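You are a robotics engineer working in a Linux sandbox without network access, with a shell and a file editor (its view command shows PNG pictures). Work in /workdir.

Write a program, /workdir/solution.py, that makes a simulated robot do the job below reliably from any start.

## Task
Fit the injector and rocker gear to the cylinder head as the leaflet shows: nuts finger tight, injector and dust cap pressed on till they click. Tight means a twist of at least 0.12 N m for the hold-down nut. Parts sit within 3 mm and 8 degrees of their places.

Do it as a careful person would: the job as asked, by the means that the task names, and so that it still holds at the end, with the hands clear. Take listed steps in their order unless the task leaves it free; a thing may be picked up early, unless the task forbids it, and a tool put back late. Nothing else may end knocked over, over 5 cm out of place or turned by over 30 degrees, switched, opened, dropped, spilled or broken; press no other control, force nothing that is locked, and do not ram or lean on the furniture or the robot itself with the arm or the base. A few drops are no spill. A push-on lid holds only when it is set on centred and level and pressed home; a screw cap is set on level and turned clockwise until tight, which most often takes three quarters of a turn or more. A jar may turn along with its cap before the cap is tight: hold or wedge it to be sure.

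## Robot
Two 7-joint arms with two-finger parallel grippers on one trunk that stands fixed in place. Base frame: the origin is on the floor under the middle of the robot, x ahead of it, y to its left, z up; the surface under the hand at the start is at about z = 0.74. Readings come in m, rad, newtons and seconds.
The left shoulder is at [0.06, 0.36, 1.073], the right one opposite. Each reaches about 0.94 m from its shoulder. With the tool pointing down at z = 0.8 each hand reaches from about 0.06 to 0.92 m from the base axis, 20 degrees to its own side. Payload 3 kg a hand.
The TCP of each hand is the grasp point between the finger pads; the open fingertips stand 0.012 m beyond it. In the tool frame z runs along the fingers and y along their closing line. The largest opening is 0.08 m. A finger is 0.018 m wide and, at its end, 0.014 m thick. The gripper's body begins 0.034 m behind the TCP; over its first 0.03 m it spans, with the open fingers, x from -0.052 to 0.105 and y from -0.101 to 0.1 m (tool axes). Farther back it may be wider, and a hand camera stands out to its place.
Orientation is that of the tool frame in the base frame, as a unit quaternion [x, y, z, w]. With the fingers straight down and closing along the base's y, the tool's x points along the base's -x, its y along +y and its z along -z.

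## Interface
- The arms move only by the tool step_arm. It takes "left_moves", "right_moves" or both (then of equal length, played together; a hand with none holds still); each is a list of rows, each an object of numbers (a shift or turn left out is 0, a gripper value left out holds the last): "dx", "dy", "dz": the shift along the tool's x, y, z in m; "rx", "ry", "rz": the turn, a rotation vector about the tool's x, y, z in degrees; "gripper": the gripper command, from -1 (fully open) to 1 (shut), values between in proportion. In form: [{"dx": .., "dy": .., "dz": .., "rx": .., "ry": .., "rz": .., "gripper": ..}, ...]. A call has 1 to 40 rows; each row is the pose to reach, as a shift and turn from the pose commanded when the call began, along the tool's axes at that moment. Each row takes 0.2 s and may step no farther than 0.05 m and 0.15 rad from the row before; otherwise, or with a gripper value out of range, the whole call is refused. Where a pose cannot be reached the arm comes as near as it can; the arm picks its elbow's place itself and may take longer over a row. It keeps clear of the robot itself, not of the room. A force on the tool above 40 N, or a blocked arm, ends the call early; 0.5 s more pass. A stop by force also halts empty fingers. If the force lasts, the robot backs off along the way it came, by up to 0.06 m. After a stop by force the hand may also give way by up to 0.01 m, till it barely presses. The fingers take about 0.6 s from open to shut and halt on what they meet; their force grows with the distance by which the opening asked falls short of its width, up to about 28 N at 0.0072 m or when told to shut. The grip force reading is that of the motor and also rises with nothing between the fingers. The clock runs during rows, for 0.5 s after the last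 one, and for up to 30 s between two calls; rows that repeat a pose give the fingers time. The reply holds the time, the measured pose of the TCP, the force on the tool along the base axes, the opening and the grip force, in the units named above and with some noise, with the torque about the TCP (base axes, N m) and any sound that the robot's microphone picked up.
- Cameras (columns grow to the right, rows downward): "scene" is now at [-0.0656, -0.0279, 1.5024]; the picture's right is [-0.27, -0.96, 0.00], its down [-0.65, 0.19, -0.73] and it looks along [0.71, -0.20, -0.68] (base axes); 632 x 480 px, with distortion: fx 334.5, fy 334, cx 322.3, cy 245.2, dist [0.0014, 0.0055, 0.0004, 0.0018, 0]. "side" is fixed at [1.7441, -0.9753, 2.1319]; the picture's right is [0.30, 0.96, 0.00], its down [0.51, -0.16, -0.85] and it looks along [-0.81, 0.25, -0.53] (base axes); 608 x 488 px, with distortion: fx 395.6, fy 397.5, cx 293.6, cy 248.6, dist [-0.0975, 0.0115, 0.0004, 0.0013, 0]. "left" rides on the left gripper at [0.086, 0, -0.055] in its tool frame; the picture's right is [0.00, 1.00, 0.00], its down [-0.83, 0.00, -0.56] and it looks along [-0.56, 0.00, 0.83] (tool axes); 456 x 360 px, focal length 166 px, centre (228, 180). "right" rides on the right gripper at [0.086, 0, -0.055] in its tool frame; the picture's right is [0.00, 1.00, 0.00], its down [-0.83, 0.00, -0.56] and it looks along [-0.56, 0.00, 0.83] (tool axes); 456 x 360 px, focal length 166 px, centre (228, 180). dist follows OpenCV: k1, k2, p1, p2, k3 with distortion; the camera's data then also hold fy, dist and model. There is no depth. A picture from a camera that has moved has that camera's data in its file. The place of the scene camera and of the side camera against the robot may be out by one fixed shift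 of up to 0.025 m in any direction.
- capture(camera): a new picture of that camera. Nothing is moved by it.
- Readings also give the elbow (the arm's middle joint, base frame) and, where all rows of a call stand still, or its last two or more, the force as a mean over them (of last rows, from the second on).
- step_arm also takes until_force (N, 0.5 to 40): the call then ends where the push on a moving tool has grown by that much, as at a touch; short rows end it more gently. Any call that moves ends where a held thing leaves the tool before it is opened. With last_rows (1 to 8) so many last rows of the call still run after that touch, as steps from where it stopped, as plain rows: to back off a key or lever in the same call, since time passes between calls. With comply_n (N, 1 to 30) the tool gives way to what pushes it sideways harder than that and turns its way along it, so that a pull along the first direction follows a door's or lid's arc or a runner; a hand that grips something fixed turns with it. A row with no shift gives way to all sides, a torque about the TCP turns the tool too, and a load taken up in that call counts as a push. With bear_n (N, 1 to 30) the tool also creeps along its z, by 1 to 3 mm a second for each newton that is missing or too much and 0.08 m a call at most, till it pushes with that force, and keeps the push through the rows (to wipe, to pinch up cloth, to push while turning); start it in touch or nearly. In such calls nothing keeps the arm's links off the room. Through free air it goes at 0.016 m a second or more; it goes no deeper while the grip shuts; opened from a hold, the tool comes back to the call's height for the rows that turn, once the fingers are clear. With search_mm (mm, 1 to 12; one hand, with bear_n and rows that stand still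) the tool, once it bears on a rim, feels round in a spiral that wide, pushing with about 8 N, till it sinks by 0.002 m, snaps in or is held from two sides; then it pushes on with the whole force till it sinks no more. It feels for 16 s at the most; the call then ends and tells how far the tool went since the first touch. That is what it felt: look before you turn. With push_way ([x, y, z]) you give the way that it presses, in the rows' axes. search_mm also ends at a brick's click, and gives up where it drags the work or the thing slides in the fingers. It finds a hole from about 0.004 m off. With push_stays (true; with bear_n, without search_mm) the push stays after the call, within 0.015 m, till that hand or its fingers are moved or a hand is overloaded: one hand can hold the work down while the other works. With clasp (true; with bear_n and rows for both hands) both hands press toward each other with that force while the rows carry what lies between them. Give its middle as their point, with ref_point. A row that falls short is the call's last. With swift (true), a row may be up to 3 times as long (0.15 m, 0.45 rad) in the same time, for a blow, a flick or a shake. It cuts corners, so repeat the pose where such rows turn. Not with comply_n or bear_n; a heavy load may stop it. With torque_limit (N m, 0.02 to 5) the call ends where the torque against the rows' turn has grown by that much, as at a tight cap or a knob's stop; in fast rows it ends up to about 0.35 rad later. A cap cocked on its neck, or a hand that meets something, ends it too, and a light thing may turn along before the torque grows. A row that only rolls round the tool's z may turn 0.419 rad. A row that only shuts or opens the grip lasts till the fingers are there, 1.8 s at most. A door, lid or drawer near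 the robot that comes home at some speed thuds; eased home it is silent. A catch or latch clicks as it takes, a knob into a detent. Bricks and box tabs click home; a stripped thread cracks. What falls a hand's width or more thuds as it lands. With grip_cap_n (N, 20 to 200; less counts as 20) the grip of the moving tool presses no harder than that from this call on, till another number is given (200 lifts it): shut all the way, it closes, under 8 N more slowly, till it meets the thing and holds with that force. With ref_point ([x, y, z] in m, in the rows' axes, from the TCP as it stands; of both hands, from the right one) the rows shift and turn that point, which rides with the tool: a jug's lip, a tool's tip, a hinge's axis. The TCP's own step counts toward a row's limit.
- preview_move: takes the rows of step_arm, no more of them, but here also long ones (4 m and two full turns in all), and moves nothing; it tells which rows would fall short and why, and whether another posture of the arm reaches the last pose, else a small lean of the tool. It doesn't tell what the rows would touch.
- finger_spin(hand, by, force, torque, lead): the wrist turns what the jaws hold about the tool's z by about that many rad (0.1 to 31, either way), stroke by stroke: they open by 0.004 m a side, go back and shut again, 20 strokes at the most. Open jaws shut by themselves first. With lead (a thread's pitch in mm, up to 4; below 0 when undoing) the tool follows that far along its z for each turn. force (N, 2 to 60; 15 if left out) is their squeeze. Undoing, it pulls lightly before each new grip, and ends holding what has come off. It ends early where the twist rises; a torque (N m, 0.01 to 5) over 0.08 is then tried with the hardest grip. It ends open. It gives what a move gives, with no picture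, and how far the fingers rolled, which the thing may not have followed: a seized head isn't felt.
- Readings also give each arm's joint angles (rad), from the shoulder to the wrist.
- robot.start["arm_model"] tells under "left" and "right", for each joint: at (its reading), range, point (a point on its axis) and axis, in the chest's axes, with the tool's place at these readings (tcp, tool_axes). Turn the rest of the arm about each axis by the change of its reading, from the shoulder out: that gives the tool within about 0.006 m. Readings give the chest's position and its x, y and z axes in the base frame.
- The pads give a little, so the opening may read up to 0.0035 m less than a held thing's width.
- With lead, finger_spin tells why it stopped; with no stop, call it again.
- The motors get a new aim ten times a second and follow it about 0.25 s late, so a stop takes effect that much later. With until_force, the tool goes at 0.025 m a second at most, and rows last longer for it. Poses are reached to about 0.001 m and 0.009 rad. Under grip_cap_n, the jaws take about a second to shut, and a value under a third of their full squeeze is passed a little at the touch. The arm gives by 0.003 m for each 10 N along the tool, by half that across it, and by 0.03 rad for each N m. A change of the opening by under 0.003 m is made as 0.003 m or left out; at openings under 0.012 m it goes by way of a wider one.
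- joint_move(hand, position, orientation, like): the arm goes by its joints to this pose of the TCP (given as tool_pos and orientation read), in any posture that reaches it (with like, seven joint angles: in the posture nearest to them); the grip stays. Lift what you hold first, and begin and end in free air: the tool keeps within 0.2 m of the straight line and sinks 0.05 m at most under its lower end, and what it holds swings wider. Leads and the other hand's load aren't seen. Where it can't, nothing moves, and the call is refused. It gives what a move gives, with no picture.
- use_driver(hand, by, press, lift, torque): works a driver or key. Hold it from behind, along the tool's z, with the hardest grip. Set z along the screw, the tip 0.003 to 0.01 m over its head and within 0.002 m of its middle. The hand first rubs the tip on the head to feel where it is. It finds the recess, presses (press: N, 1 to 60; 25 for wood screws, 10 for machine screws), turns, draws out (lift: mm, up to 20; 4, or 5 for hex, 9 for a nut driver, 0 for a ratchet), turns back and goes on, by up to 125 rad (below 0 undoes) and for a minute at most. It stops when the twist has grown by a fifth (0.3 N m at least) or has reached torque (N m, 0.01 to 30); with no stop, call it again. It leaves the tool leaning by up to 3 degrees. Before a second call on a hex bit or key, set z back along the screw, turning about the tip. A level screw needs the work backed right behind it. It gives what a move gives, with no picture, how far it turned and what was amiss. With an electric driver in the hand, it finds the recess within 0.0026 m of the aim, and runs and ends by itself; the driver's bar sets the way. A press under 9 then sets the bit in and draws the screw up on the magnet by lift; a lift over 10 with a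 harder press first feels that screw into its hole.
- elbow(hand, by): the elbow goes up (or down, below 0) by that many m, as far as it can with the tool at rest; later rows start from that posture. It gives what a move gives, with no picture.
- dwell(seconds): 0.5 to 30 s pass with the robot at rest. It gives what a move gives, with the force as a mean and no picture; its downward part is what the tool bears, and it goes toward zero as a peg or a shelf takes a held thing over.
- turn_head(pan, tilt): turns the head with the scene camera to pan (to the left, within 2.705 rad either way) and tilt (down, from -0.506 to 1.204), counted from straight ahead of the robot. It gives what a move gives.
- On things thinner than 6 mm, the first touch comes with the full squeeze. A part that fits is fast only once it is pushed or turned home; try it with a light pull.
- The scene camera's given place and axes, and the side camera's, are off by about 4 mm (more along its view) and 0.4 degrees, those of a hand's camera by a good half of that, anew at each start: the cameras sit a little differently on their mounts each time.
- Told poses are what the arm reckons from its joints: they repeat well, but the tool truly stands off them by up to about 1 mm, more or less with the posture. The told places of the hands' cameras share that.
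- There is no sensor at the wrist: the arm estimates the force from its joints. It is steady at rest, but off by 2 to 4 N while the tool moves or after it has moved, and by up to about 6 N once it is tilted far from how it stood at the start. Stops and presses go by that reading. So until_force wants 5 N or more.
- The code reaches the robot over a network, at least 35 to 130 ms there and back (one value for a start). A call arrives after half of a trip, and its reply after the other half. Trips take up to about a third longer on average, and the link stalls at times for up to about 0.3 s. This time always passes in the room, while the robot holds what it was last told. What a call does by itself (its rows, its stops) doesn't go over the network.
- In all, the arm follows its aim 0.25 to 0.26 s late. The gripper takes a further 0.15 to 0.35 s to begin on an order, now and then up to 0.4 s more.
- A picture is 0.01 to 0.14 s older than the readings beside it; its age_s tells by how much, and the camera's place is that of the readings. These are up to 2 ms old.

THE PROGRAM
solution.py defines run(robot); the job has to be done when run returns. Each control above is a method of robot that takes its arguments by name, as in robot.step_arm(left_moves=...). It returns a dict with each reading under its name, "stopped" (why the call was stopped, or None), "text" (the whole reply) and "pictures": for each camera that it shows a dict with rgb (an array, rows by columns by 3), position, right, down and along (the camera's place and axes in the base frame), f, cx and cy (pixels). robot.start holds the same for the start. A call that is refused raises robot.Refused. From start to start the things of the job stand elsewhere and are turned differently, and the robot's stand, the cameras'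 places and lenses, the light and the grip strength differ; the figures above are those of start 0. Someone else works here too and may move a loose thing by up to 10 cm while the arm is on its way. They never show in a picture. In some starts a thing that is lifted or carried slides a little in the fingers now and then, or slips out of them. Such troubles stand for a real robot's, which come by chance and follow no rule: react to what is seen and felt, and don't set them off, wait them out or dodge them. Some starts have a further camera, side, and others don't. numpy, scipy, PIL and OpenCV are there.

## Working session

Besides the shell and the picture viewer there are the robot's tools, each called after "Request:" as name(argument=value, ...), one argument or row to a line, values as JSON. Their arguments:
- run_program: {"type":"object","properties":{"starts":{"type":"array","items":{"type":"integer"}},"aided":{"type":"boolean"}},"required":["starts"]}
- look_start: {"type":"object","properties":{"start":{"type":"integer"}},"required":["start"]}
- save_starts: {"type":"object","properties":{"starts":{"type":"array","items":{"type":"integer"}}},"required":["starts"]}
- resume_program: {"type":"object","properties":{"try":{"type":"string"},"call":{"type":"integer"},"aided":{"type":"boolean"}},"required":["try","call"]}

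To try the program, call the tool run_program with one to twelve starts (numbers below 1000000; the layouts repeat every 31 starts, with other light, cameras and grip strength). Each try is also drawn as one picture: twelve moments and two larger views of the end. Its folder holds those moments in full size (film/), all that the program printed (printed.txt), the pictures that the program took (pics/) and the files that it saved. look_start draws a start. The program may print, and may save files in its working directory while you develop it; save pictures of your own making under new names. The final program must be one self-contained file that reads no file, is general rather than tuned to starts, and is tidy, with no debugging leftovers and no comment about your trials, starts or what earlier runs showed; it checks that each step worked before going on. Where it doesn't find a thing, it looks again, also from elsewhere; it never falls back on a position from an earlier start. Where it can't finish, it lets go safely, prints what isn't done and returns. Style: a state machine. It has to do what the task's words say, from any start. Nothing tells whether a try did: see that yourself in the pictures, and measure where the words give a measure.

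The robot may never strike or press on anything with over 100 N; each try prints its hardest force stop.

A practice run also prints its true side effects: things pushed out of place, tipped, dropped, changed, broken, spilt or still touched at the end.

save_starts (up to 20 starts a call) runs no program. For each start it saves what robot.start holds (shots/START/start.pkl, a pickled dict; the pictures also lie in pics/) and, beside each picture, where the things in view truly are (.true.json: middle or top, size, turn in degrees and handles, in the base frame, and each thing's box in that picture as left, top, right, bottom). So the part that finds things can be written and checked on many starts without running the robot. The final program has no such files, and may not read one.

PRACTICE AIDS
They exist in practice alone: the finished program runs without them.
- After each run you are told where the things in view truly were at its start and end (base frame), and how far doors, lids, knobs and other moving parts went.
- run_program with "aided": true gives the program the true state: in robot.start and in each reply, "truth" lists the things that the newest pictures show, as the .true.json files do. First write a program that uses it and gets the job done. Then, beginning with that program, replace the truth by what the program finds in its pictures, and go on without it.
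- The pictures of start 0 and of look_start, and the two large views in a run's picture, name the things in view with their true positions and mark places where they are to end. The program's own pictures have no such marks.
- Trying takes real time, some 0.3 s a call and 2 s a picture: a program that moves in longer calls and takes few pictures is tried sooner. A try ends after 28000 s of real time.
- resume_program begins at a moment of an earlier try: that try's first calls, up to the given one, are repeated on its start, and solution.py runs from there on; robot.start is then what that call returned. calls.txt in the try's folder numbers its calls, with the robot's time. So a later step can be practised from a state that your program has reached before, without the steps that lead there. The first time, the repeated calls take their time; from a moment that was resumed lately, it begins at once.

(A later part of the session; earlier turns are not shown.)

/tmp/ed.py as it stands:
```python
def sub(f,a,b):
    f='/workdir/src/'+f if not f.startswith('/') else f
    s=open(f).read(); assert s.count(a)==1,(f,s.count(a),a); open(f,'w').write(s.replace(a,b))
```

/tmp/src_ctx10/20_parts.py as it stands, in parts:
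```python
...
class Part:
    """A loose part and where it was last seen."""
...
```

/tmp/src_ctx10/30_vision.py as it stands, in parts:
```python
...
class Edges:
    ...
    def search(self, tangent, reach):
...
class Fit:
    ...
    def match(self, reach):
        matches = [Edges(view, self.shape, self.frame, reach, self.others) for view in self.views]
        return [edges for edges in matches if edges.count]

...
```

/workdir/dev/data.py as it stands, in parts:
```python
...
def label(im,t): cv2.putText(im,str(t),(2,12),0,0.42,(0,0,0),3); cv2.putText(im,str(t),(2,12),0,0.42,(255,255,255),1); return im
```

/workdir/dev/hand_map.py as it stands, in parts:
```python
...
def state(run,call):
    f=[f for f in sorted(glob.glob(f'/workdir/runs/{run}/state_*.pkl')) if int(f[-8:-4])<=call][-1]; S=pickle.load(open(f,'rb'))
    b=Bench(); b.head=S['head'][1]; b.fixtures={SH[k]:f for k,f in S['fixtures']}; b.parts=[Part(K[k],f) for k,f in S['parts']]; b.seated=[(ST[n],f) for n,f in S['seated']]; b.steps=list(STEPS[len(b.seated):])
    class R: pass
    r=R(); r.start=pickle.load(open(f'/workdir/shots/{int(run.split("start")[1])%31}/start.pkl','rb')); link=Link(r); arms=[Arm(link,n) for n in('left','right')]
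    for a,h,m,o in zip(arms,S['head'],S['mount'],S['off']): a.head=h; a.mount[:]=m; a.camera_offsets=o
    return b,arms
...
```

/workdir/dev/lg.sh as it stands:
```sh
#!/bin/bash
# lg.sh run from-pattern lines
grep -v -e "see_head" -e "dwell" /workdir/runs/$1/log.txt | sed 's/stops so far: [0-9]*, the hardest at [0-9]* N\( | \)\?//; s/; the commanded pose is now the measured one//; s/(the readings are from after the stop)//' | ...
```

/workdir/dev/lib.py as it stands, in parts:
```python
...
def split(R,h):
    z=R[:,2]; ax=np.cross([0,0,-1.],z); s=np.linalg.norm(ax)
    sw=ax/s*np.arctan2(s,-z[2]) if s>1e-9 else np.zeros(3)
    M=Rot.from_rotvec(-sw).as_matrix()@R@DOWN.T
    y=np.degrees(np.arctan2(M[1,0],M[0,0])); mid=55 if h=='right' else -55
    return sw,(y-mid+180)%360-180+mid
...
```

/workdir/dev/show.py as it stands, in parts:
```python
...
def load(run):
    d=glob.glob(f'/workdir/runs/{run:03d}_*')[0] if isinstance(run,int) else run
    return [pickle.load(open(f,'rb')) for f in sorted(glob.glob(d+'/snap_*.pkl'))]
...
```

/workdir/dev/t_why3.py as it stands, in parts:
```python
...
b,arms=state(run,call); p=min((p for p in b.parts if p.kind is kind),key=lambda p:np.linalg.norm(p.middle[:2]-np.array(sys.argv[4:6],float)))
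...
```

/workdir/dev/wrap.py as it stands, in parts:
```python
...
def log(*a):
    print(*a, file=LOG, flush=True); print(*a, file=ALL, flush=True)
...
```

```bash
cd /workdir; bash dev/lg.sh 031_start229 "CHAOS" 52 200 ; echo -----; bash dev/lg.sh 031_start230 "CHAOS" 44 200
```

```text
  CHAOS dropped injector at [ 22.9 131.8 261.2]
  EXC Setback('dropped on purpose')
== recover [injector] #228 t=431 cpu=110 mb=221 pic 67
  #229 t=433 step_a r n=1  pos=[662.1 -79.  999.5] F=[-0.5, -0.4, 2.2] w=27.3 g=0.0  
== find_again [injector] #230 t=435 cpu=110 mb=221 pic 67
  recognise injector v[67, 68] sup 0.26 moved [ 0.7 -0.5 -0.4][ 0.  -0.4  0.4] at [685.8 -72.9 758. ] lean 93 err [20.3  5.8  0.7] true tilt 87 yaw 119.0
  recognise injector v[69, 70] sup 0.29 moved [ 0.1 -0.  -0.1][-0.1  0.1 -0. ] at [666.2 -77.  749.7] lean 88 err [ 0.7  1.4 -0.4] true tilt 87 yaw 119.0
== survey [injector] #242 t=456 cpu=119 mb=221 pic 71
== find_parts [injector] #276 t=508 cpu=127 mb=221 pic 81
  follow d=3.2 injector v[71, 72, 73, 74] sup 0.20 moved [ 0.4 -0.1  2.9][ 0.6 -0.7  0. ] at [689.3  81.7 754.8] lean 1 err [101.4 167.8  80.8] true tilt 87 yaw 119.0
  recognise injector v[81, 82] sup 0.29 moved [ 0.   0.1 -0.2][ 0.  -0.3 -0. ] at [666.  -76.7 748.4] lean 87 err [ 0.6  1.5 -0.5] true tilt 87 yaw 119.0
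  recognise injector v[83, 84] sup 0.29 moved [ 0.1  0.2 -0.3][ 0.1 -0.5  0.1] at [666.2 -77.1 748.5] lean 87 err [ 0.7  1.3 -0.7] true tilt 87 yaw 119.0
  recognise injector v[85, 86] sup 0.28 moved [-0.   0.1 -0.1][ 0.  -0.3  0.1] at [665.6 -77.4 748.4] lean 87 err [ 0.2  1.1 -0.5] true tilt 87 yaw 119.0
  recognise injector v[87, 88] sup 0.30 moved [ 0.1  0.1 -0.6][ 0.1 -0.7  0.3] at [666.5 -77.  748.5] lean 87 err [ 1.   1.4 -1. ] true tilt 87 yaw 119.0
  recognise injector v[89, 90] sup 0.29 moved [-0.4 -0.3  0.1][-0.  -0.1  0.6] at [666.1 -80.  748.3] lean 87 err [ 0.5  0.1 -0.3] true tilt 87 yaw 119.0
  recognise injector v[91, 92] sup 0.28 moved [ 0.1  0.  -0.5][ 0.  -0.4  0. ] at [666.1 -77.2 748.2] lean 87 err [ 0.7  1.2 -0.9] true tilt 87 yaw 119.0
== survey [injector] #312 t=609 cpu=172 mb=221 pic 93
== find_parts [injector] #346 t=663 cpu=178 mb=221 pic 103
  follow d=2.3 injector v[93, 94, 95, 96] sup 0.19 moved [ 1.1 -1.5 -2.2][0.7 0.7 0. ] at [688.7  79.5 749.6] lean 1 err [102.6 165.5  75.6] true tilt 87 yaw 119.0
  recognise injector v[103, 104] sup 0.30 moved [0.1 0.1 0.3][-0.1  0.4 -0. ] at [666.  -76.9 749.7] lean 88 err [0.6 1.5 0. ] true tilt 87 yaw 119.0
  recognise injector v[105, 106] sup 0.30 moved [-0.1  0.3  0.1][ 0.1 -0.7  0.1] at [665.9 -77.2 749.1] lean 87 err [ 0.5  1.2 -0.3] true tilt 87 yaw 119.0
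  recognise injector v[107, 108] sup 0.29 moved [-0.4  0.2  0.7][-0.1  1.2  0.2] at [505.  -94.1 755.4] lean 91 err [-3.3 -0.5  0.6] true tilt 87 yaw 119.0
  recognise injector v[109, 110] sup 0.28 moved [ 0.  -0.1  0.4][-0.1  0.8 -0.2] at [666.  -77.5 751.3] lean 89 err [0.4 1.3 0.3] true tilt 87 yaw 119.0
  recognise injector v[111, 112] sup 0.30 moved [ 0.  -0.1 -0.8][-0.   0.7 -0.3] at [506.5 -92.9 753.1] lean 91 err [-1.7 -0.2 -0.8] true tilt 87 yaw 119.0
  recognise injector v[113, 114] sup 0.28 moved [-0.2 -0.1  0.7][-0.1  0.3  0. ] at [665.6 -77.6 750.3] lean 88 err [0.1 1.  0.4] true tilt 87 yaw 119.0
== choose [injector] #382 t=760 cpu=221 mb=221 pic 115
== inspect [injector] #382 t=760 cpu=262 mb=221 pic 115 plan right cost 65.6 pitch -24 x 0 depth -1.0 open 45 seat False lean 21
  follow d=1.8 injector v[115, 116] sup 0.22 moved [-0.  -0.1 -1.1][-0.1  0.9 -0.1] at [506.1 -94.6 753.1] lean 91 err [-2.3 -0.3 -1.2] true tilt 87 yaw 119.0
== pick [injector] #388 t=796 cpu=262 mb=221 pic 117
  #392 t=801 step_a r n=7 {'until_force': 12} pos=[551.4 -89.2 764.7] F=[-2.4, 1.6, 4.0] w=45.8 g=0.5  
  #393 t=803 step_a r n=1  pos=[551.2 -85.5 767.8] F=[-1.8, 6.1, 5.2] w=26.6 g=25.2  
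  EXC Setback('the injector is not in the fingers')
== recover [injector] #393 t=803 cpu=262 mb=221 pic 117
  #394 t=804 step_a r n=1  pos=[551.1 -85.4 767.9] F=[-0.7, 1.0, 1.1] w=34.8 g=0.1  
== find_again [injector] #396 t=806 cpu=262 mb=221 pic 117
  recognise injector v[117, 118] sup 0.30 moved [ 0.2 -0.1  0.2][-0.1 -0.8 -0.2] at [664.8 -94.3 754.2] lean 91 err [ 1.2 -0.2  0.2] true tilt 90 yaw 84.0
  recognise injector v[119, 120] sup 0.28 moved [-0.2  0.6  0.3][-0.1 -0.5  0.9] at [663.7 -93.5 754. ] lean 91 err [0.1 0.6 0.3] true tilt 90 yaw 84.0
== choose [injector] #411 t=844 cpu=281 mb=221 pic 121
== inspect [injector] #411 t=844 cpu=285 mb=221 pic 121 plan left cost 27.5 pitch -45 x 0 depth 1.2 open 31 seat True lean 46
  follow d=2.3 injector v[121, 122] sup 0.43 moved [ 0.1 -0.1  0.3][-0.1 -0.9 -0.4] at [663.8 -96.4 754.5] lean 91 err [ 0.4 -1.1  0.2] true tilt 90 yaw 84.0
== pick [injector] #422 t=878 cpu=286 mb=221 pic 123
  #424 t=881 step_a l n=8 {'until_force': 12} pos=[520.7 -79.3 760.1] F=[-1.0, -1.2, 1.1] w=30.8 g=0.1  
  #425 t=882 step_a l n=1  pos=[520.7 -79.4 760. ] F=[-0.9, -1.3, 1.0] w=19.1 g=26.1  
  see_held injector v[123] sup 0.32  change [0.9 1.  0.1][ 0.5 -0.3 -0.4] err [ 3.3 -0.5 17.4] true tilt 73 yaw 134.0
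== align [injector] #428 t=885 cpu=286 mb=221 pic 124
  #433 t=897 joint_ l n=0 {'position': [0.58, 0.55, 1.25], 'orientation': [0, 1, 0, 0], 'like': [0, -0.3, 0, 2, 0, 1.3, 0]} pos=[ 580.   550.1 1250.6] F=[-0.5, -0.3, -4.0] w=19.6 g=25.6  
  see_held injector v[124] sup 0.32  change [ 0.1 -0.   0.3][-0.1  0.1  0.1] err [-5.6 22.  -3.1] true tilt 24 yaw -91.0
  see_held injector v[125] sup 0.38  change [0.4 1.1 0.1][ 0.4 -0.  -0.3] err [-5.1 22.5 -2.9] true tilt 23 yaw -91.0
== insert [injector] #445 t=912 cpu=287 mb=221 pic 126 held [ 95.3   2.1 107.8][   1.1 -135.     0.7]
  #446 t=914 step_a l n=18 {'until_force': 9} pos=[ 637.8 -201.3  975.3] F=[-1.6, 0.6, -3.1] w=19.1 g=26.1 h=52.1 stopped in row 10 (left hand): touch
  #447 t=915 step_a l n=11 {'until_force': 9} pos=[ 637.6 -201.3  974.4] F=[0.7, -1.2, -3.9] w=19.1 g=26.3 h=51.2 stopped in row 3 (left hand): touch
  #448 t=923 step_a l n=3 {'bear_n': 10, 'search_mm': 3} pos=[ 637.7 -200.8  937.8] F=[-0.6, -1.1, -2.4] w=19.1 g=25.6 h=15.1 the left tool went since the first touch: [0.0, 0.0004, -0.0364] | stopped
  #449 t=924 step_a l n=4 {'until_force': 9} pos=[ 639.  -200.3  936.6] F=[-0.8, -0.9, -3.0] w=19.1 g=26.0 h=14.0 stopped in row 3 (left hand): touch
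-----
  CHAOS dropped injector at [ 27.7 174.1 257.4]
  EXC Setback('dropped on purpose')
== recover [injector] #150 t=292 cpu=83 mb=226 pic 43
  #151 t=293 step_a r n=1  pos=[667.6 -36.7 996. ] F=[1.1, 0.8, -1.2] w=27.2 g=0.0  
== find_again [injector] #152 t=295 cpu=83 mb=226 pic 43
  recognise injector v[43, 44] sup 0.68 moved [ 0.1 -0.2 -0.6][-0.1  0.1 -0.4] at [648.4  53.4 755.2] lean 87 err [ 0.3 -1.4 -2.3] true tilt 90 yaw 161.0
== choose [injector] #158 t=303 cpu=88 mb=226 pic 45
== inspect [injector] #158 t=303 cpu=110 mb=226 pic 45 plan left cost 57.0 pitch 0 x 0 depth 3.2 open 30 seat False lean 10
  follow d=7.9 injector v[45, 46] sup 0.58 moved [0.2 0.9 0.8][ 1.1 -0.2  0.2] at [648.2  54.5 763. ] lean 91 err [-0.  -0.3 -0.5] true tilt 90 yaw 161.0
  EXC Setback('the injector does not lie as it did')
== find_again [injector] #166 t=344 cpu=111 mb=226 pic 47
  recognise injector v[47, 48] sup 0.63 moved [0.4 0.5 0.4][ 0.9 -0.2  0. ] at [648.2  54.9 762.3] lean 91 err [ 0.  0. -1.] true tilt 90 yaw 161.0
== choose [injector] #172 t=351 cpu=117 mb=226 pic 49
== inspect [injector] #172 t=351 cpu=140 mb=229 pic 49 plan right cost 57.3 pitch 0 x 0 depth 3.2 open 30 seat False lean 6
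  follow d=0.8 injector v[49, 50] sup 0.61 moved [ 0.1 -0.1  0.7][ 1.  -0.5  0. ] at [648.4  54.4 762.9] lean 91 err [ 0.1 -0.4 -0.7] true tilt 90 yaw 161.0
== pick [injector] #179 t=393 cpu=140 mb=229 pic 51
  #183 t=398 step_a r n=7 {'until_force': 12} pos=[630.8 -16.2 770.7] F=[0.9, 1.8, 1.5] w=30.5 g=0.0  
  #184 t=399 step_a r n=1  pos=[630.7 -16.3 770.5] F=[1.1, 1.8, 1.4] w=18.1 g=44.4  
  see_held injector v[51] sup 0.53  change [ 1.3  0.1 -0. ][-0.3 -0.6  0. ] err [-0.3 -0.3  0.4] true tilt 90 yaw 88.0
== set_down [injector] #187 t=401 cpu=140 mb=229 pic 52
  see_held injector v[52] sup 0.57  change [-0.1  0.4  0.1][0.  0.1 0. ] err [-0.6  1.   0.5] true tilt 88 yaw 15.0
  #192 t=411 step_a r n=3 {'until_force': 9} pos=[ 398.9 -644.1  763.1] F=[0.0, 0.0, -3.0] w=18.1 g=44.2  
  #193 t=412 step_a r n=1  pos=[ 398.6 -644.2  762.6] F=[-0.5, -0.5, -0.6] w=26.2 g=0.1  
== find_again [injector] #194 t=413 cpu=141 mb=229 pic 53
  recognise injector v[53, 54] sup 0.70 moved [0.6 0.1 0.7][ 0.5 -0.1 -0. ] at [ 397.3 -571.9  754.4] lean 91 err [-0.5  0.1 -0.4] true tilt 90 yaw 11.0
== choose [injector] #200 t=422 cpu=145 mb=229 pic 55
== inspect [injector] #200 t=422 cpu=167 mb=229 pic 55 plan right cost 19.5 pitch -45 x 0 depth 3.2 open 31 seat True lean 46
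  follow d=5.6 injector v[55, 56] sup 0.62 moved [-0.5 -0.1 -0.2][ 0.6 -0.1 -0.1] at [ 397.7 -572.   748.8] lean 87 err [-0.5  0.1 -1.6] true tilt 90 yaw 11.0
== pick [injector] #207 t=458 cpu=167 mb=229 pic 57
  #211 t=463 step_a r n=8 {'until_force': 12} pos=[ 396.4 -702.5  761.5] F=[-0.5, 1.5, 2.6] w=31.6 g=0.0  
  #212 t=464 step_a r n=1  pos=[ 396.4 -702.6  761.6] F=[-0.6, 1.2, 2.8] w=19.6 g=44.3  
  see_held injector v[57] sup 0.61 SLID change [30.9 -2.4  2.8][ -0.6 -12.6  -0.3] err [-0.9  1.3  1.3] true tilt 72 yaw 89.0
== align [injector] #215 t=467 cpu=168 mb=229 pic 58
  see_held injector v[58] sup 0.35  change [-1.2  0.   0.4][-0.   0.9  0. ] err [-10.  -16.8  -4.6] true tilt 23 yaw -136.0
  see_held injector v[59] sup 0.39 SLID change [14.9 -2.2  1.1][-0.8 -5.7 -0.2] err [ -7.7 -13.9  -5. ] true tilt 26 yaw -137.0
  see_held injector v[60] sup 0.36  change [ 1.  -2.6 -0.2][-1.  -0.5  1.5] err [ -9.3 -19.4  -6.2] true tilt 26 yaw -138.0
  see_held injector v[61] sup 0.38  change [ 2.2 -0.8  0.3][-0.3 -0.8  0.4] err [ -9.8 -19.2  -6.5] true tilt 28 yaw -140.0
== insert [injector] #237 t=489 cpu=169 mb=229 pic 62 held [ 48.8  -6.2 124.8][  -3.4 -153.6   -2.7]
  #238 t=491 step_a r n=18 {'until_force': 9} pos=[ 633.9 -220.   988.9] F=[0.4, -1.1, -3.6] w=19.2 g=43.5 h=76.4 stopped in row 4 (right hand): touch
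  #239 t=494 step_a r n=16 {'until_force': 9} pos=[ 632.9 -220.5  943.3] F=[-0.3, 0.6, -3.6] w=19.2 g=43.5 h=30.8 stopped in row 12 (right hand): touch
  #240 t=499 step_a r n=3 {'bear_n': 10, 'search_mm': 3} pos=[ 634.3 -223.7  926.7] F=[1.9, 0.7, -1.2] w=19.2 g=43.3 h=17.1 the right tool went since the first touch: [0.0004, -0.0042, -0.0138] | stop
  #241 t=500 step_a r n=4 {'until_force': 9} pos=[ 634.  -225.1  924.8] F=[0.8, -0.6, -1.1] w=19.2 g=44.1 h=15.5 stopped in row 3 (right hand): touch
  #242 t=501 step_a r n=4 {'until_force': 9} pos=[ 634.  -225.1  924.7] F=[-1.9, -2.1, -1.0] w=19.2 g=43.9 h=15.5 stopped in row 3 (right hand): touch
  #243 t=510 step_a r n=3 {'bear_n': 10, 'search_mm': 5} pos=[ 635.5 -229.3  910. ] F=[1.3, 0.6, 0.0] w=19.2 g=43.5 h=6.4 the right tool went since the first touch: [0.0014, -0.0042, -0.0147] | stoppe
  #244 t=512 step_a r n=2 {'until_force': 9} pos=[ 636.  -230.3  908.6] F=[1.8, 0.1, -0.6] w=19.2 g=44.1 h=5.5 stopped in row 2 (right hand): touch
```

```bash
cd /workdir && cat dev/t_why3.py; grep -A12 "CHAOS dropped pedestal" runs/031_start224/log.txt | grep -v "^  #" | cut -c1-170; grep -A16 "CHAOS dropped clamp" runs/031_start233/log.txt | grep -v "^  #"| cut -c1-170;  grep -A14 "CHAOS dropped dust" runs/031_start232/log.txt | grep -v "^  #"| cut -c1-170; grep -h "CHAOS" runs/03[01]*/log.txt | wc -l
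```

```text
# usage: t_why3.py run call kind x y : the best headrooms of picks
exec(open('/workdir/dev/hand_map.py').read())
run,call,kind=sys.argv[1],int(sys.argv[2]),K[sys.argv[3]]
b,arms=state(run,call); p=min((p for p in b.parts if p.kind is kind),key=lambda p:np.linalg.norm(p.middle[:2]-np.array(sys.argv[4:6],float)))
print((p.middle-b.head[:3,3])*1000,yaw_of(p.frame)/DEG); rel=Relief(b.bodies(p)); out=[]
for g in grips_for(kind):
  for a in APPROACHES:
    if abs(a.twist)>g.pinch.twist or g.pinch.roll: continue
    stance,op=a.stance(kind,g)
    for t in kind.turns:
        pick=p.frame@t@stance
        if pick[2,2]>-0.6 or abs(pick[2,1])>0.45: continue
        arm=min(arms,key=lambda a:a.strain(pick))
        if arm.strain(pick)==np.inf: continue
        f=rel.headroom(carry(pick,finger_skin(round(op/MM))),1); bd=rel.headroom(carry(pick,BODY_SKIN),4)
        if min(f,bd)<-0.02: continue
        fa=rel.headroom(arm.forearm(pick),15)
        out.append((min(f-1.7*MM,bd-2.5*MM,fa-0.01)*1000,f*1000,bd*1000,fa*1000,g.pitch/DEG,g.width*1000,g.depth*1000,a.roll/DEG,a.twist/DEG,a.aside,arm.strain(withdrawn(pick,0.05)),clears(kind,stance,op,1.5*MM),rel.crowding(arm,withdrawn(pick,0.03),op),yaw_of(pick@DOWN)/DEG))
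print(len(out),'min finger body forearm pitch width depth roll twist aside strain clears crowd yaw'); 
for o in sorted(out,reverse=True)[:16]: print(np.array(o))
  CHAOS dropped pedestal at [152.9 -38.2 254.3]
  EXC Setback('dropped on purpose')
== recover [pedestal] #641 t=1260 cpu=329 mb=228 pic 150
== find_again [pedestal] #643 t=1262 cpu=329 mb=228 pic 150
  recognise pedestal v[150, 151] sup 0.31 moved [-3.4 -1.   0.7][ 2.6 -0.9  3.5] at [749.8 -89.7 843.2] lean 5 err [-33.6 -63.8 107.5] true tilt 90 yaw -83.0
  recognise pedestal v[152, 153] sup 0.48 moved [-0.2  0.9  0.7][-2.6 -7.3  0.1] at [804.5 -38.3 773.9] lean 103 err [ -1.3 -14.4  12. ] true tilt 90 yaw -83.0
== survey [pedestal] #655 t=1289 cpu=357 mb=228 pic 154
== find_parts [pedestal] #689 t=1349 cpu=359 mb=228 pic 164
  recognise pedestal v[164, 165] sup 0.48 moved [-1.8  1.   2. ][-1.  -1.4  1. ] at [801.4 -24.1 758.6] lean 91 err [-4.9 -0.7  1.3] true tilt 90 yaw -83.0
  recognise pedestal v[166, 167] sup 0.53 moved [0.  0.1 0. ][ 0.1 -1.5 -0.1] at [801.2 -22.  756.7] lean 91 err [-5.1  1.3 -0.6] true tilt 90 yaw -83.0
== choose [pedestal] #703 t=1386 cpu=386 mb=228 pic 168
  EXC Setback('no pedestal can be gripped where it lies')
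  CHAOS dropped clamp at [ 20.8 140.6 136.4]
  EXC Setback('dropped on purpose')
== recover [clamp] #182 t=332 cpu=88 mb=227 pic 49
== find_again [clamp] #184 t=334 cpu=88 mb=227 pic 49
  recognise clamp v[49, 50] sup 0.36 moved [-0.  -0.4  0.3][-5.4 -0.6  1.4] at [710.8 106.8 753.6] lean 42 err [-0.3 -0.9 -0.2] true tilt 90 yaw 169.0
  recognise clamp v[51, 52] sup 0.38 moved [-0.4 -1.6 -0.8][-8.9  1.7 -0.9] at [710.4 105.7 753. ] lean 43 err [-0.6 -1.6 -0.6] true tilt 90 yaw 169.0
== survey [clamp] #196 t=363 cpu=114 mb=227 pic 53
== find_parts [clamp] #228 t=417 cpu=115 mb=227 pic 63
  recognise clamp v[63, 64] sup 0.36 moved [ 0.3 -0.5  0.9][-8.3 -0.9  0.2] at [711.4 108.2 753.5] lean 36 err [ 0.1 -0.4  0.1] true tilt 90 yaw 169.0
  recognise clamp v[65, 66] sup 0.41 moved [-0.4 -1.3 -0.7][-9.5  2.  -0.8] at [710.1 105.4 752.5] lean 42 err [-0.7 -1.4 -0.6] true tilt 90 yaw 169.0
== survey [clamp] #241 t=450 cpu=149 mb=227 pic 67
== find_parts [clamp] #275 t=515 cpu=151 mb=227 pic 77
  recognise clamp v[77, 78] sup 0.37 moved [ 0.3 -0.1 -0.1][-10.1   2.2  -1. ] at [710.2 103.6 752.1] lean 46 err [ 0.  -1.4 -0.2] true tilt 90 yaw 169.0
  recognise clamp v[79, 80] sup 0.40 moved [ 0.9 -0.7  1.8][-11.9   1.8  -1.3] at [710.2 105.8 752.4] lean 38 err [-0.6 -1.1 -0.2] true tilt 90 yaw 169.0
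== survey [clamp] #289 t=554 cpu=181 mb=227 pic 81
== find_parts [clamp] #320 t=608 cpu=182 mb=227 pic 91
  CHAOS dropped dust cap at [-24.6  38.6 225.9]
  EXC Setback('dropped on purpose')
== recover [dust cap] #1071 t=2428 cpu=668 mb=236 pic 257
== find_again [dust cap] #1073 t=2430 cpu=668 mb=236 pic 257
  recognise nothing at [665.9 -21.3 912.1]
== survey [dust cap] #1079 t=2439 cpu=672 mb=236 pic 259
== find_parts [dust cap] #1111 t=2486 cpu=674 mb=236 pic 269
  recognise nothing at [635.1  80.5 751. ]
== survey [dust cap] #1119 t=2498 cpu=675 mb=236 pic 271
== find_parts [dust cap] #1154 t=2546 cpu=677 mb=236 pic 281
== survey [dust cap] #1154 t=2546 cpu=677 mb=236 pic 281
== find_parts [dust cap] #1186 t=2591 cpu=679 mb=236 pic 291
  EXC Setback('no dust cap was found')
== recover [dust cap] #1186 t=2591 cpu=680 mb=236 pic 291
39
```

```bash
cd /workdir && python3 - <<'E'
exec(open('/workdir/dev/hand_map.py').read())
ims=[]
for run,k in (('031_start224',166),('031_start224',167),('031_start233',49),('031_start233',66),('031_start232',257),('031_start232',269)):
    d=pickle.load(open(f'/workdir/runs/{run}/snap_{k:03d}.pkl','rb')); ims.append(label(np.ascontiguousarray(pic(d)['rgb'][::-1,::-1]),f'{run[-3:]} {k} {d["tag"]}'))
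im=np.vstack([np.hstack(ims[:3]),np.hstack(ims[3:])]); cv2.imwrite('/workdir/view/b.png',im[:,:,::-1])
E
cat src/57_rake.py
```

```text
# ---------------------------------------------------------------- parts that no hand can reach

class Rake:
    """Pushes a part out from behind the head, stroke by stroke, with the injector as a longer finger."""

    STROKE, RUN_UP, LIFT = 30 * MM, 11 * MM, 25 * MM
    WAYS = STROKE * np.array([(-np.cos(angle), np.sin(angle), 0)
                              for angle in sorted(np.arange(-105, 106, 15) * DEG, key=abs)])
    ATTITUDES = [spin(*lean * DEG * way, 0) @ spin(z=heading * DEG) for lean in (0, 10, 20, 30, 40)
                 for way in circle(1, corners=12 if lean else 1) for heading in range(0, 360, 20)]

    def __init__(self, arms, bench, part):
        step, bodies = bench.outlook(part)
        self.part, self.head = part, bench.head
        self.relief = Relief([body for body in bench.bodies(part) if body[0] is not INJECTOR.shape])
        self.planner = Planner(arms, Part(part.kind, part.frame), step, Relief(bodies))
        self.path = []

    def plan_from(self, frame, limit=14, approaches=APPROACHES[:1]):
        """A way to fit the part from that pose, when its turn has come."""
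        self.planner.part.frame = frame
        return self.planner.best(limit, approaches)

    def is_needed(self):
        frame = self.part.frame
        return lean_of(frame) < 0.1 and not self.plan_from(frame) and not self.plan_from(frame, 25, APPROACHES)

    def next_stroke(self, arm, held):
        """The stroke that brings the part nearer to a place in reach; none if it is there or cannot get there."""
        if self.plan_from(self.part.frame):
            return None
        return self.stroke_on_path(arm, held) or (self.find_path(arm, held) and self.stroke_on_path(arm, held))

    def stroke_on_path(self, arm, held):
        ways = [(point - self.part.middle) * (1, 1, 0) for point in self.path]
        ahead = ways[np.linalg.norm(ways, axis=1).argmin() + 1:] if ways else []
        return ahead and self.stroke(arm, held, self.part.frame, self.STROKE * unit(ahead[0]))

    def find_path(self, arm, held):
        """Seeks the fewest strokes to a place where a hand can take the part, and tells whether there are any.

        It keeps well off the head if it can, since a part that gets there cannot be pushed away again."""
        frame = self.part.frame
        for berth in (16 * MM, 0):
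            paths = [[np.zeros(3)]]
            for path, way in ((path, way) for path in itertools.islice(paths, 120) for way in self.WAYS):
                offset = path[-1] + way
                skin = carry(inverse(self.head) @ pose(offset) @ frame, self.part.kind.skin)
                if min(np.linalg.norm(other[-1] - offset) for other in paths) > self.STROKE / 2 \
                        and HEAD.distance(skin).min() > berth and self.stroke(arm, held, pose(path[-1]) @ frame, way):
                    paths.append(path + [offset])
                    if self.plan_from(pose(offset) @ frame):
                        self.path = self.part.middle + paths[-1]
                        return True
        return False

    def stroke(self, arm, held, frame, way):
        """The tool's poses before and after it pushes the part from that pose along the way, if it can."""
        kind, ahead = self.part.kind, unit(way)
        skin, centre = carry(frame, kind.skin), carry(frame, kind.centre)
        if min(self.relief.headroom(skin + share * way, 3) for share in (0.5, 1)) < -3 * MM:
            return None
        in_line = np.abs((skin - centre) @ np.cross(UP, ahead)) < 4 * MM
        touch = centre + ahead * (((skin[in_line] - centre) @ ahead).min() - 3.5 * MM)
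        touch[2] = skin[:, 2].min() + 5 * MM
        tips, back = (pose(touch - self.RUN_UP * ahead), pose(touch + way)), inverse(held)
        options = [(arm.strain(tips[0] @ attitude @ back) + 2 * lean_of(attitude), attitude)
                   for attitude in self.ATTITUDES]
        for cost, attitude in sorted(options, key=by_cost):
            if cost == np.inf:
                break
            first, last = (tip @ attitude for tip in tips)
            if arm.strain(last @ back) < np.inf and self.is_free(arm, held, first, last, frame) \
                    and not hidden(raised(first @ back, self.LIFT), [centre, centre + way], 6 * MM,
                                   [(HEAD, self.head), (INJECTOR.shape, raised(first, self.LIFT))]).any():
                return first @ back, last @ back
        return None

    def is_free(self, arm, held, first, last, frame):
        """Whether the injector and the hand have room all along a stroke, and come down clear of the part."""
        places = (first, last, pose((last - first)[:3, 3] / 2) @ first)
        descent = (carry(inverse(frame) @ raised(first, height), INJECTOR.skin) for height in (0, 8 * MM))
        return (all(self.relief.crowding(arm, place @ inverse(held), INJECTOR.pinches[0].width) < GRAZING
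                    and self.relief.headroom(carry(place, INJECTOR.skin), 3) > 1 * MM for place in places)
                and all(self.part.kind.shape.distance(skin).min() > 3 * MM for skin in descent))
```

View /workdir/view/b.png

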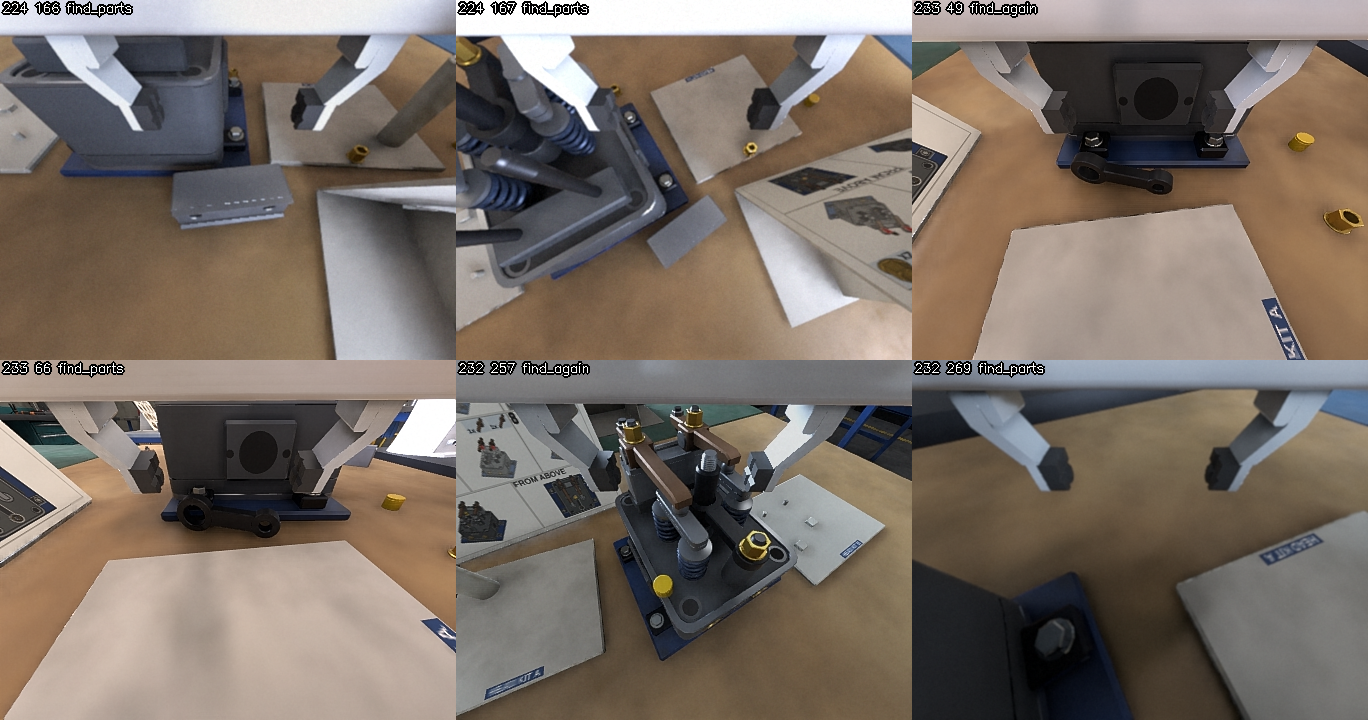

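```bash
cd /workdir && cat > /tmp/slips.py <<'E'
import glob,re,pickle,numpy as np
np.set_printoptions(precision=0,suppress=True,linewidth=200)
n=0
for d in sorted(glob.glob('runs/0[23][0-9]_*')):
    if d.split('/')[1][:3] in ('027','028'): continue
    try: L=open(d+'/log.txt').read().split('\n')
    except: continue
    st=sorted(glob.glob(d+'/state_*.pkl'))
    if not st: continue
    S=pickle.load(open(st[-1],'rb')); 
    if S['head'][1] is None: continue
    h=S['head'][1][:3,3]*1000; n+=1; cur=None; lastpos=None; pick=None; tp=0
    for i,l in enumerate(L):
        m=re.match(r'== (\w+) \[(.*?)\]',l)
        if m: cur=m.groups()
        m=re.search(r't=(\d+) .*pos=\[(.*?)\]',l)
        if m:
            lastpos=np.array(m.group(2).split(),float); t=int(m.group(1))
            if cur and cur[0]=='pick' and 'n=1 ' in l: pick=lastpos; tp=t
        if 'EXC' in l and 'left the tool' in l:
            land=None
            for k in L[i:i+40]:
                m=re.search(r'recognise .* at \[(.*?)\] lean \d+ err \[(.*?)\] true tilt (\d+)',k)
                if m: land=np.array(m.group(1).split(),float)-np.array(m.group(2).split(),float)-h; tilt=m.group(3); break
            print(d[5:].ljust(13),cur[1].ljust(17),cur[0].ljust(8),'dt',t-tp,'pick',(pick-h)[:2],'stop',lastpos-h,'land',land,tilt if land is not None else '')
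print(n)
E
python3 /tmp/slips.py
```

```text
022_start107  short rocker      align    dt 4 pick [-174.  -67.] stop [-146.  -63.   89.] land [-127.  -80.   30.] 177
022_start110  clamp             pick     dt 1 pick [-133.  349.] stop [-133.  348.   52.] land [-120.  381.    6.] 16
022_start111  left bridge       align    dt 4 pick [ -26. -224.] stop [ -26. -175.  136.] land [ -17. -207.    0.] 0
022_start111  right bridge      align    dt 5 pick [ 116. -230.] stop [ 103. -200.   79.] land [ 119. -237.    8.] 0
022_start94   clamp             pick     dt 1 pick [-213.   93.] stop [-213.   93.   46.] land [-233.  123.    1.] 0
022_start94   right rocker nut  set_down dt 5 pick [120. 197.] stop [-206.   43.   81.] land [-168.   61.    1.] 0
022_start95   left rocker nut   set_down dt 5 pick [125. 248.] stop [-151.   79.   84.] land [-131.  111.   10.] 103
024_start166  pedestal          align    dt 4 pick [-100. -185.] stop [ -24. -106.  231.] land [  47. -161.    7.] 97
024_start169  short rocker      align    dt 3 pick [-174.  -67.] stop [-139.  -63.  130.] land [-110.  -81.   27.] 177
024_start182  left bridge       align    dt 4 pick [-155.  -78.] stop [-122.  -49.  197.] land [-128. -113.    7.] 90
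024_start182  right bridge      pick     dt 1 pick [-232.  -50.] stop [-232.  -50.   50.] land [-237.  -46.   14.] 180
024_start182  long rocker       pick     dt 2 pick [-250. -160.] stop [-250. -160.   51.] land [-245. -154.    1.] 5
024_start182  left rocker nut   align    dt 4 pick [-121.  440.] stop [-14. 220. 157.] land [-39. 269.   8.] 0
025_start162  right rocker nut  set_down dt 5 pick [ 90. 232.] stop [-99. 167.  47.] land [-59. 181.   8.] 0
025_start166  right bridge      align    dt 4 pick [-198. -154.] stop [-174. -141.   82.] land [-200. -150.   -0.] 0
025_start166  short rocker      pick     dt 1 pick [  69. -440.] stop [  68. -440.   49.] land [  67. -441.   -0.] 0
025_start166  short rocker      align    dt 4 pick [  93. -441.] stop [  85. -371.   90.] land [ 75.  22. 163.] 0
025_start199  short rocker      align    dt 5 pick [ 177. -256.] stop [ 143. -182.  118.] land [ 189. -197.   18.] 97
025_start199  short rocker      pick     dt 1 pick [-228.  147.] stop [-229.  146.   58.] land [-243.  122.   18.] 97
026_start210  clamp nut         align    dt 5 pick [-69. 432.] stop [-69. 349. 101.] land [-63. 383.   8.] 0
026_start215  pedestal          align    dt 5 pick [-154. -395.] stop [ -42. -202.  171.] land [ -51. -280.   17.] 90
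026_start215  pedestal          set_down dt 7 pick [ -39. -313.] stop [-136. -375.   93.] land [ -67. -348.   21.] 90
026_start215  pedestal          set_down dt 6 pick [-174. -387.] stop [-142. -391.   80.] land [-140. -400.   -0.] 0
029_start222  right bridge      align    dt 5 pick [-193.  -33.] stop [-117.  -33.  183.] land [-130.  -12.   -0.] 0
029_start222  left rocker nut   align    dt 5 pick [-89. 481.] stop [ -7. 261. 145.] land [-27. 313.   8.] 0
030_start225  injector          pick     dt 2 pick [ 49. 306.] stop [ 50. 305. 228.] land None 
030_start228  clamp             pick     dt 2 pick [127. 361.] stop [127. 361.  46.] land [153. 384.   1.] 0
030_start228  right rocker nut  align    dt 4 pick [149. 191.] stop [122. 109. 181.] land [129. 122.   1.] 0
031_start224  right bridge      pick     dt 1 pick [ -10. -188.] stop [ -11. -190.   48.] land [  -7. -178.   20.] 90
031_start231  right bridge      pick     dt 2 pick [ 240. -264.] stop [ 240. -264.   47.] land [ 251. -267.    0.] 0
031_start231  short rocker      pick     dt 2 pick [-173.  -68.] stop [-173.  -68.   55.] land [-165.  -40.    0.] 0
031_start234  left bridge       pick     dt 2 pick [   1. -373.] stop [   0. -373.   54.] land [   3. -364.    8.] 0
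031_start234  left bridge       align    dt 4 pick [  -7. -331.] stop [ -13. -254.   95.] land [   1. -327.   15.] 0
83
```

```bash
cd /workdir && sed -i 's/ or g.pinch.roll: continue/: continue/' dev/t_why3.py && python3 dev/t_why3.py 031_start224 703 pedestal 0.785 -0.026; grep -A14 "CHAOS dropped injector" runs/031_start226/log.txt | grep -v "^  #" | cut -c1-170;  grep -E "injector" runs/031_start226/log.txt runs/031_start232/log.txt | grep -E "see_held|plan|insert" | cut -c10-180 | tail -22
```

```text
  CHAOS dropped injector at [ 22.1 145.1 259.9]
  EXC Setback('dropped on purpose')
== recover [injector] #192 t=374 cpu=102 mb=233 pic 55
== find_again [injector] #194 t=377 cpu=102 mb=233 pic 55
  recognise injector v[55, 56] sup 0.33 moved [0.  0.1 0.1][-0.1 -0.   0.3] at [733.9  -8.  753.3] lean 88 err [  12.9 -216.4   -5.3] true tilt 90 yaw -133.0
== survey [injector] #200 t=385 cpu=112 mb=233 pic 57
== find_parts [injector] #232 t=439 cpu=119 mb=233 pic 67
  follow d=6.8 injector v[57, 58, 59, 60] sup 0.24 moved [-2.3 -3.3  1.3][-0.9  1.8  0. ] at [684.8 191.6 753.3] lean 2 err [ 45.3 -15.2  71.2] true tilt 90 yaw -133.0
  recognise injector v[67, 68] sup 0.66 moved [0.1 0.1 0. ][-0.3 -0.2  0. ] at [699.  152.5 761.3] lean 90 err [-0.4 -1.2 -0.1] true tilt 90 yaw -133.0
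== choose [injector] #239 t=458 cpu=125 mb=233 pic 69
== inspect [injector] #239 t=458 cpu=151 mb=233 pic 69 plan left cost 60.4 pitch 0 x 0 depth 3.2 open 30 seat False lean 6
  follow d=3.6 injector v[69, 70] sup 0.61 moved [-0.2 -0.1  0.1][-0.9 -0.8  0.1] at [698.9 153.2 757.7] lean 88 err [-0.6 -0.7 -0.4] true tilt 90 yaw -133.0
== pick [injector] #245 t=495 cpu=151 mb=233 pic 71
start226/log.txt:== inspect [injector] #177 t=338 cpu=102 mb=233 pic 52 plan left cost 0.5 pitch 0 x 0 depth 3.2 open 31 seat True lean 0
start226/log.txt:  see_held injector v[54] sup 0.53  change [ 2.2 -0.6  0. ][ 0. -1.  0.] err [-0.3 -1.4 -0.7] true tilt 0 yaw -90.0
start226/log.txt:== inspect [injector] #239 t=458 cpu=151 mb=233 pic 69 plan left cost 60.4 pitch 0 x 0 depth 3.2 open 30 seat False lean 6
start226/log.txt:  see_held injector v[71] sup 0.59  change [ 0.2  1.4 -0.1][0.8 0.1 0. ] err [-0.7 -0.7  0.3] true tilt 90 yaw -133.0
start226/log.txt:  see_held injector v[72] sup 0.55  change [ 0.5 -0.4 -0.2][-0.1 -0.2  0. ] err [-0.7 -1.1 -0.3] true tilt 91 yaw 149.0
start226/log.txt:== inspect [injector] #265 t=521 cpu=174 mb=233 pic 75 plan left cost 19.5 pitch -45 x 0 depth 3.2 open 31 seat True lean 45
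start226/log.txt:  see_held injector v[77] sup 0.61  change [10.2 -0.3  0.8][ 0.  -4.4 -0. ] err [-0.4 -0.6  1.7] true tilt 83 yaw 150.0
start226/log.txt:  see_held injector v[78] sup 0.57  change [0.3 0.2 0.2][ 0.   0.1 -0. ] err [-1.7  1.5 -0.6] true tilt 4 yaw 45.0
start226/log.txt:  see_held injector v[79] sup 0.57  change [-1.2 -0.1 -0. ][-0.1  0.6  0.1] err [-2.   2.1 -0.8] true tilt 4 yaw 45.0
start226/log.txt:== insert [injector] #290 t=574 cpu=175 mb=233 pic 80 held [ 81.3   0.3 102.8][  -0.1 -138.8    0.1]
start232/log.txt:== inspect [injector] #186 t=345 cpu=103 mb=222 pic 54 plan left cost 0.7 pitch 0 x 0 depth 3.2 open 31 seat True lean 0
start232/log.txt:  see_held injector v[56] sup 0.52  change [ 0.3 -0.5  0.1][-0.1 -0.1 -0. ] err [-0.3  0.9 -0.1] true tilt 0 yaw -99.0
start232/log.txt:== inspect [injector] #215 t=405 cpu=156 mb=222 pic 61 plan left cost 60.4 pitch -4 x 0 depth 3.2 open 45 seat False lean 21
start232/log.txt:== inspect [injector] #233 t=466 cpu=204 mb=222 pic 67 plan left cost 58.9 pitch 0 x 0 depth 3.2 open 45 seat False lean 16
start232/log.txt:== inspect [injector] #253 t=521 cpu=238 mb=222 pic 71 plan left cost 58.4 pitch -4 x 0 depth 1.2 open 30 seat False lean 22
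start232/log.txt:  see_held injector v[73] sup 0.40  change [ 0.1 -0.   1.1][-0.4  0.  -0. ] err [-1.5 -1.9 -0.6] true tilt 84 yaw -43.0
start232/log.txt:  see_held injector v[74] sup 0.48  change [-0.1  0.3 -0. ][ 0.3 -0.2  0. ] err [ 1.  -2.1 -1.2] true tilt 91 yaw 30.0
start232/log.txt:== inspect [injector] #279 t=581 cpu=256 mb=222 pic 77 plan left cost 21.5 pitch -45 x 0 depth 1.2 open 34 seat True lean 46
start232/log.txt:  see_held injector v[79] sup 0.66 SLID change [29.  -0.4  2.3][ -0.  -12.1  -0. ] err [-0.5  0.5  1.6] true tilt 75 yaw 33.0
start232/log.txt:  see_held injector v[80] sup 0.59 SLID change [19.2  0.   1.4][-0.  -8.2  0. ] err [-0.1  0.7 -0.4] true tilt 10 yaw 15.0
start232/log.txt:  see_held injector v[81] sup 0.64  change [-0.8  0.   0. ][ 0.   0.4 -0. ] err [-0.9  0.8 -0.5] true tilt 2 yaw 15.0
start232/log.txt:== insert [injector] #303 t=624 cpu=257 mb=222 pic 82 held [ 50.9   0.1 127.1][  -0.4 -154.6    0.1]Traceback (most recent call last):
  File "/workdir/dev/t_why3.py", line 4, in <module>
    b,arms=state(run,call); p=min((p for p in b.parts if p.kind is kind),key=lambda p:np.linalg.norm(p.middle[:2]-np.array(sys.argv[4:6],float)))
                              ~~~^^^^^^^^^^^^^^^^^^^^^^^^^^^^^^^^^^^^^^^^^^^^^^^^^^^^^^^^^^^^^^^^^^^^^^^^^^^^^^^^^^^^^^^^^^^^^^^^^^^^^^^^^^^^^^^^
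ValueError: min() iterable argument is empty
```

```bash
cd /workdir && python3 - <<'E'
exec(open('/tmp/ed.py').read())
sub('/workdir/dev/t_why3.py',"b,arms=state(run,call); p=min(","b,arms=state(run,call)\nif os.environ.get('FIT'): b.parts.append(Part(kind,[f for f in pickle.load(open(f'/workdir/runs/{run}/fits.pkl','rb')) if f[1][0]==int(os.environ['FIT'])][0][2]))\np=min(")
E
FIT=166 python3 dev/t_why3.py 031_start224 703 pedestal 0.785 -0.026
```

```text
[139.97  83.6   16.61] -82.90669210972727
85 min finger body forearm pitch width depth roll twist aside strain clears crowd yaw
[  6.01  13.74   8.51  19.26 -12.    42.9   -1.     0.   -14.     0.     0.78   1.     0.5  -97.08]
[  6.01  13.71   8.51  19.26 -12.    42.9   -1.     0.   -14.     0.     0.78   1.     0.5  -97.08]
[  3.55  11.53   6.05  17.11 -12.    42.9    1.2    0.   -14.     0.     0.79   1.     0.5  -97.08]
[  3.55  11.51   6.05  17.11 -12.    42.9    1.2    0.   -14.     0.     0.79   1.     0.5  -97.08]
[  1.6    9.52   4.1   15.15 -12.    42.9    3.2    0.   -14.     0.     0.8    1.     0.5  -97.08]
[  1.6    9.5    4.1   15.15 -12.    42.9    3.2    0.   -14.     0.     0.8    1.     0.5  -97.08]
[ -2.54   3.79  -0.04  17.12 -12.    42.9    1.2  -10.   -14.     1.     0.28   1.     0.5  -96.04]
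[ -4.46   1.96  -1.96  15.18 -12.    42.9    3.2  -10.   -14.     1.     0.28   1.     0.5  -96.04]
[  -5.33   -3.63    2.77   36.34  -12.     42.9    -1.    -20.    -28.      0.      0.49    1.      0.   -109.02]
[  -5.4    -3.7    -1.33   37.33  -12.     42.9    -1.    -20.    -28.      1.      0.49    1.      0.   -109.02]
[ -5.47   4.12  -2.97  19.25 -12.    42.9   -1.   -10.   -14.     1.     0.27   1.     0.5  -96.04]
[  -6.55   -4.85    2.77   36.34  -12.     42.9    -1.    -20.    -28.      0.      0.49    1.      0.   -109.02]
[  -6.59   -4.89    3.08   36.54  -12.     42.9    -1.    -20.    -28.      1.      0.49    1.      0.   -109.02]
[  -6.86   -5.16    0.76   34.26  -12.     42.9     1.2   -20.    -28.      0.      0.49    1.      0.   -109.02]
[ -6.95   5.6   -3.22   3.05  24.    42.9   -1.    10.   -28.    -1.     1.84   1.     0.5   70.93]
[  -7.21   -5.51    4.57   36.99  -12.     42.9    -1.    -20.    -28.     -1.      0.49    1.      0.   -109.02]
```

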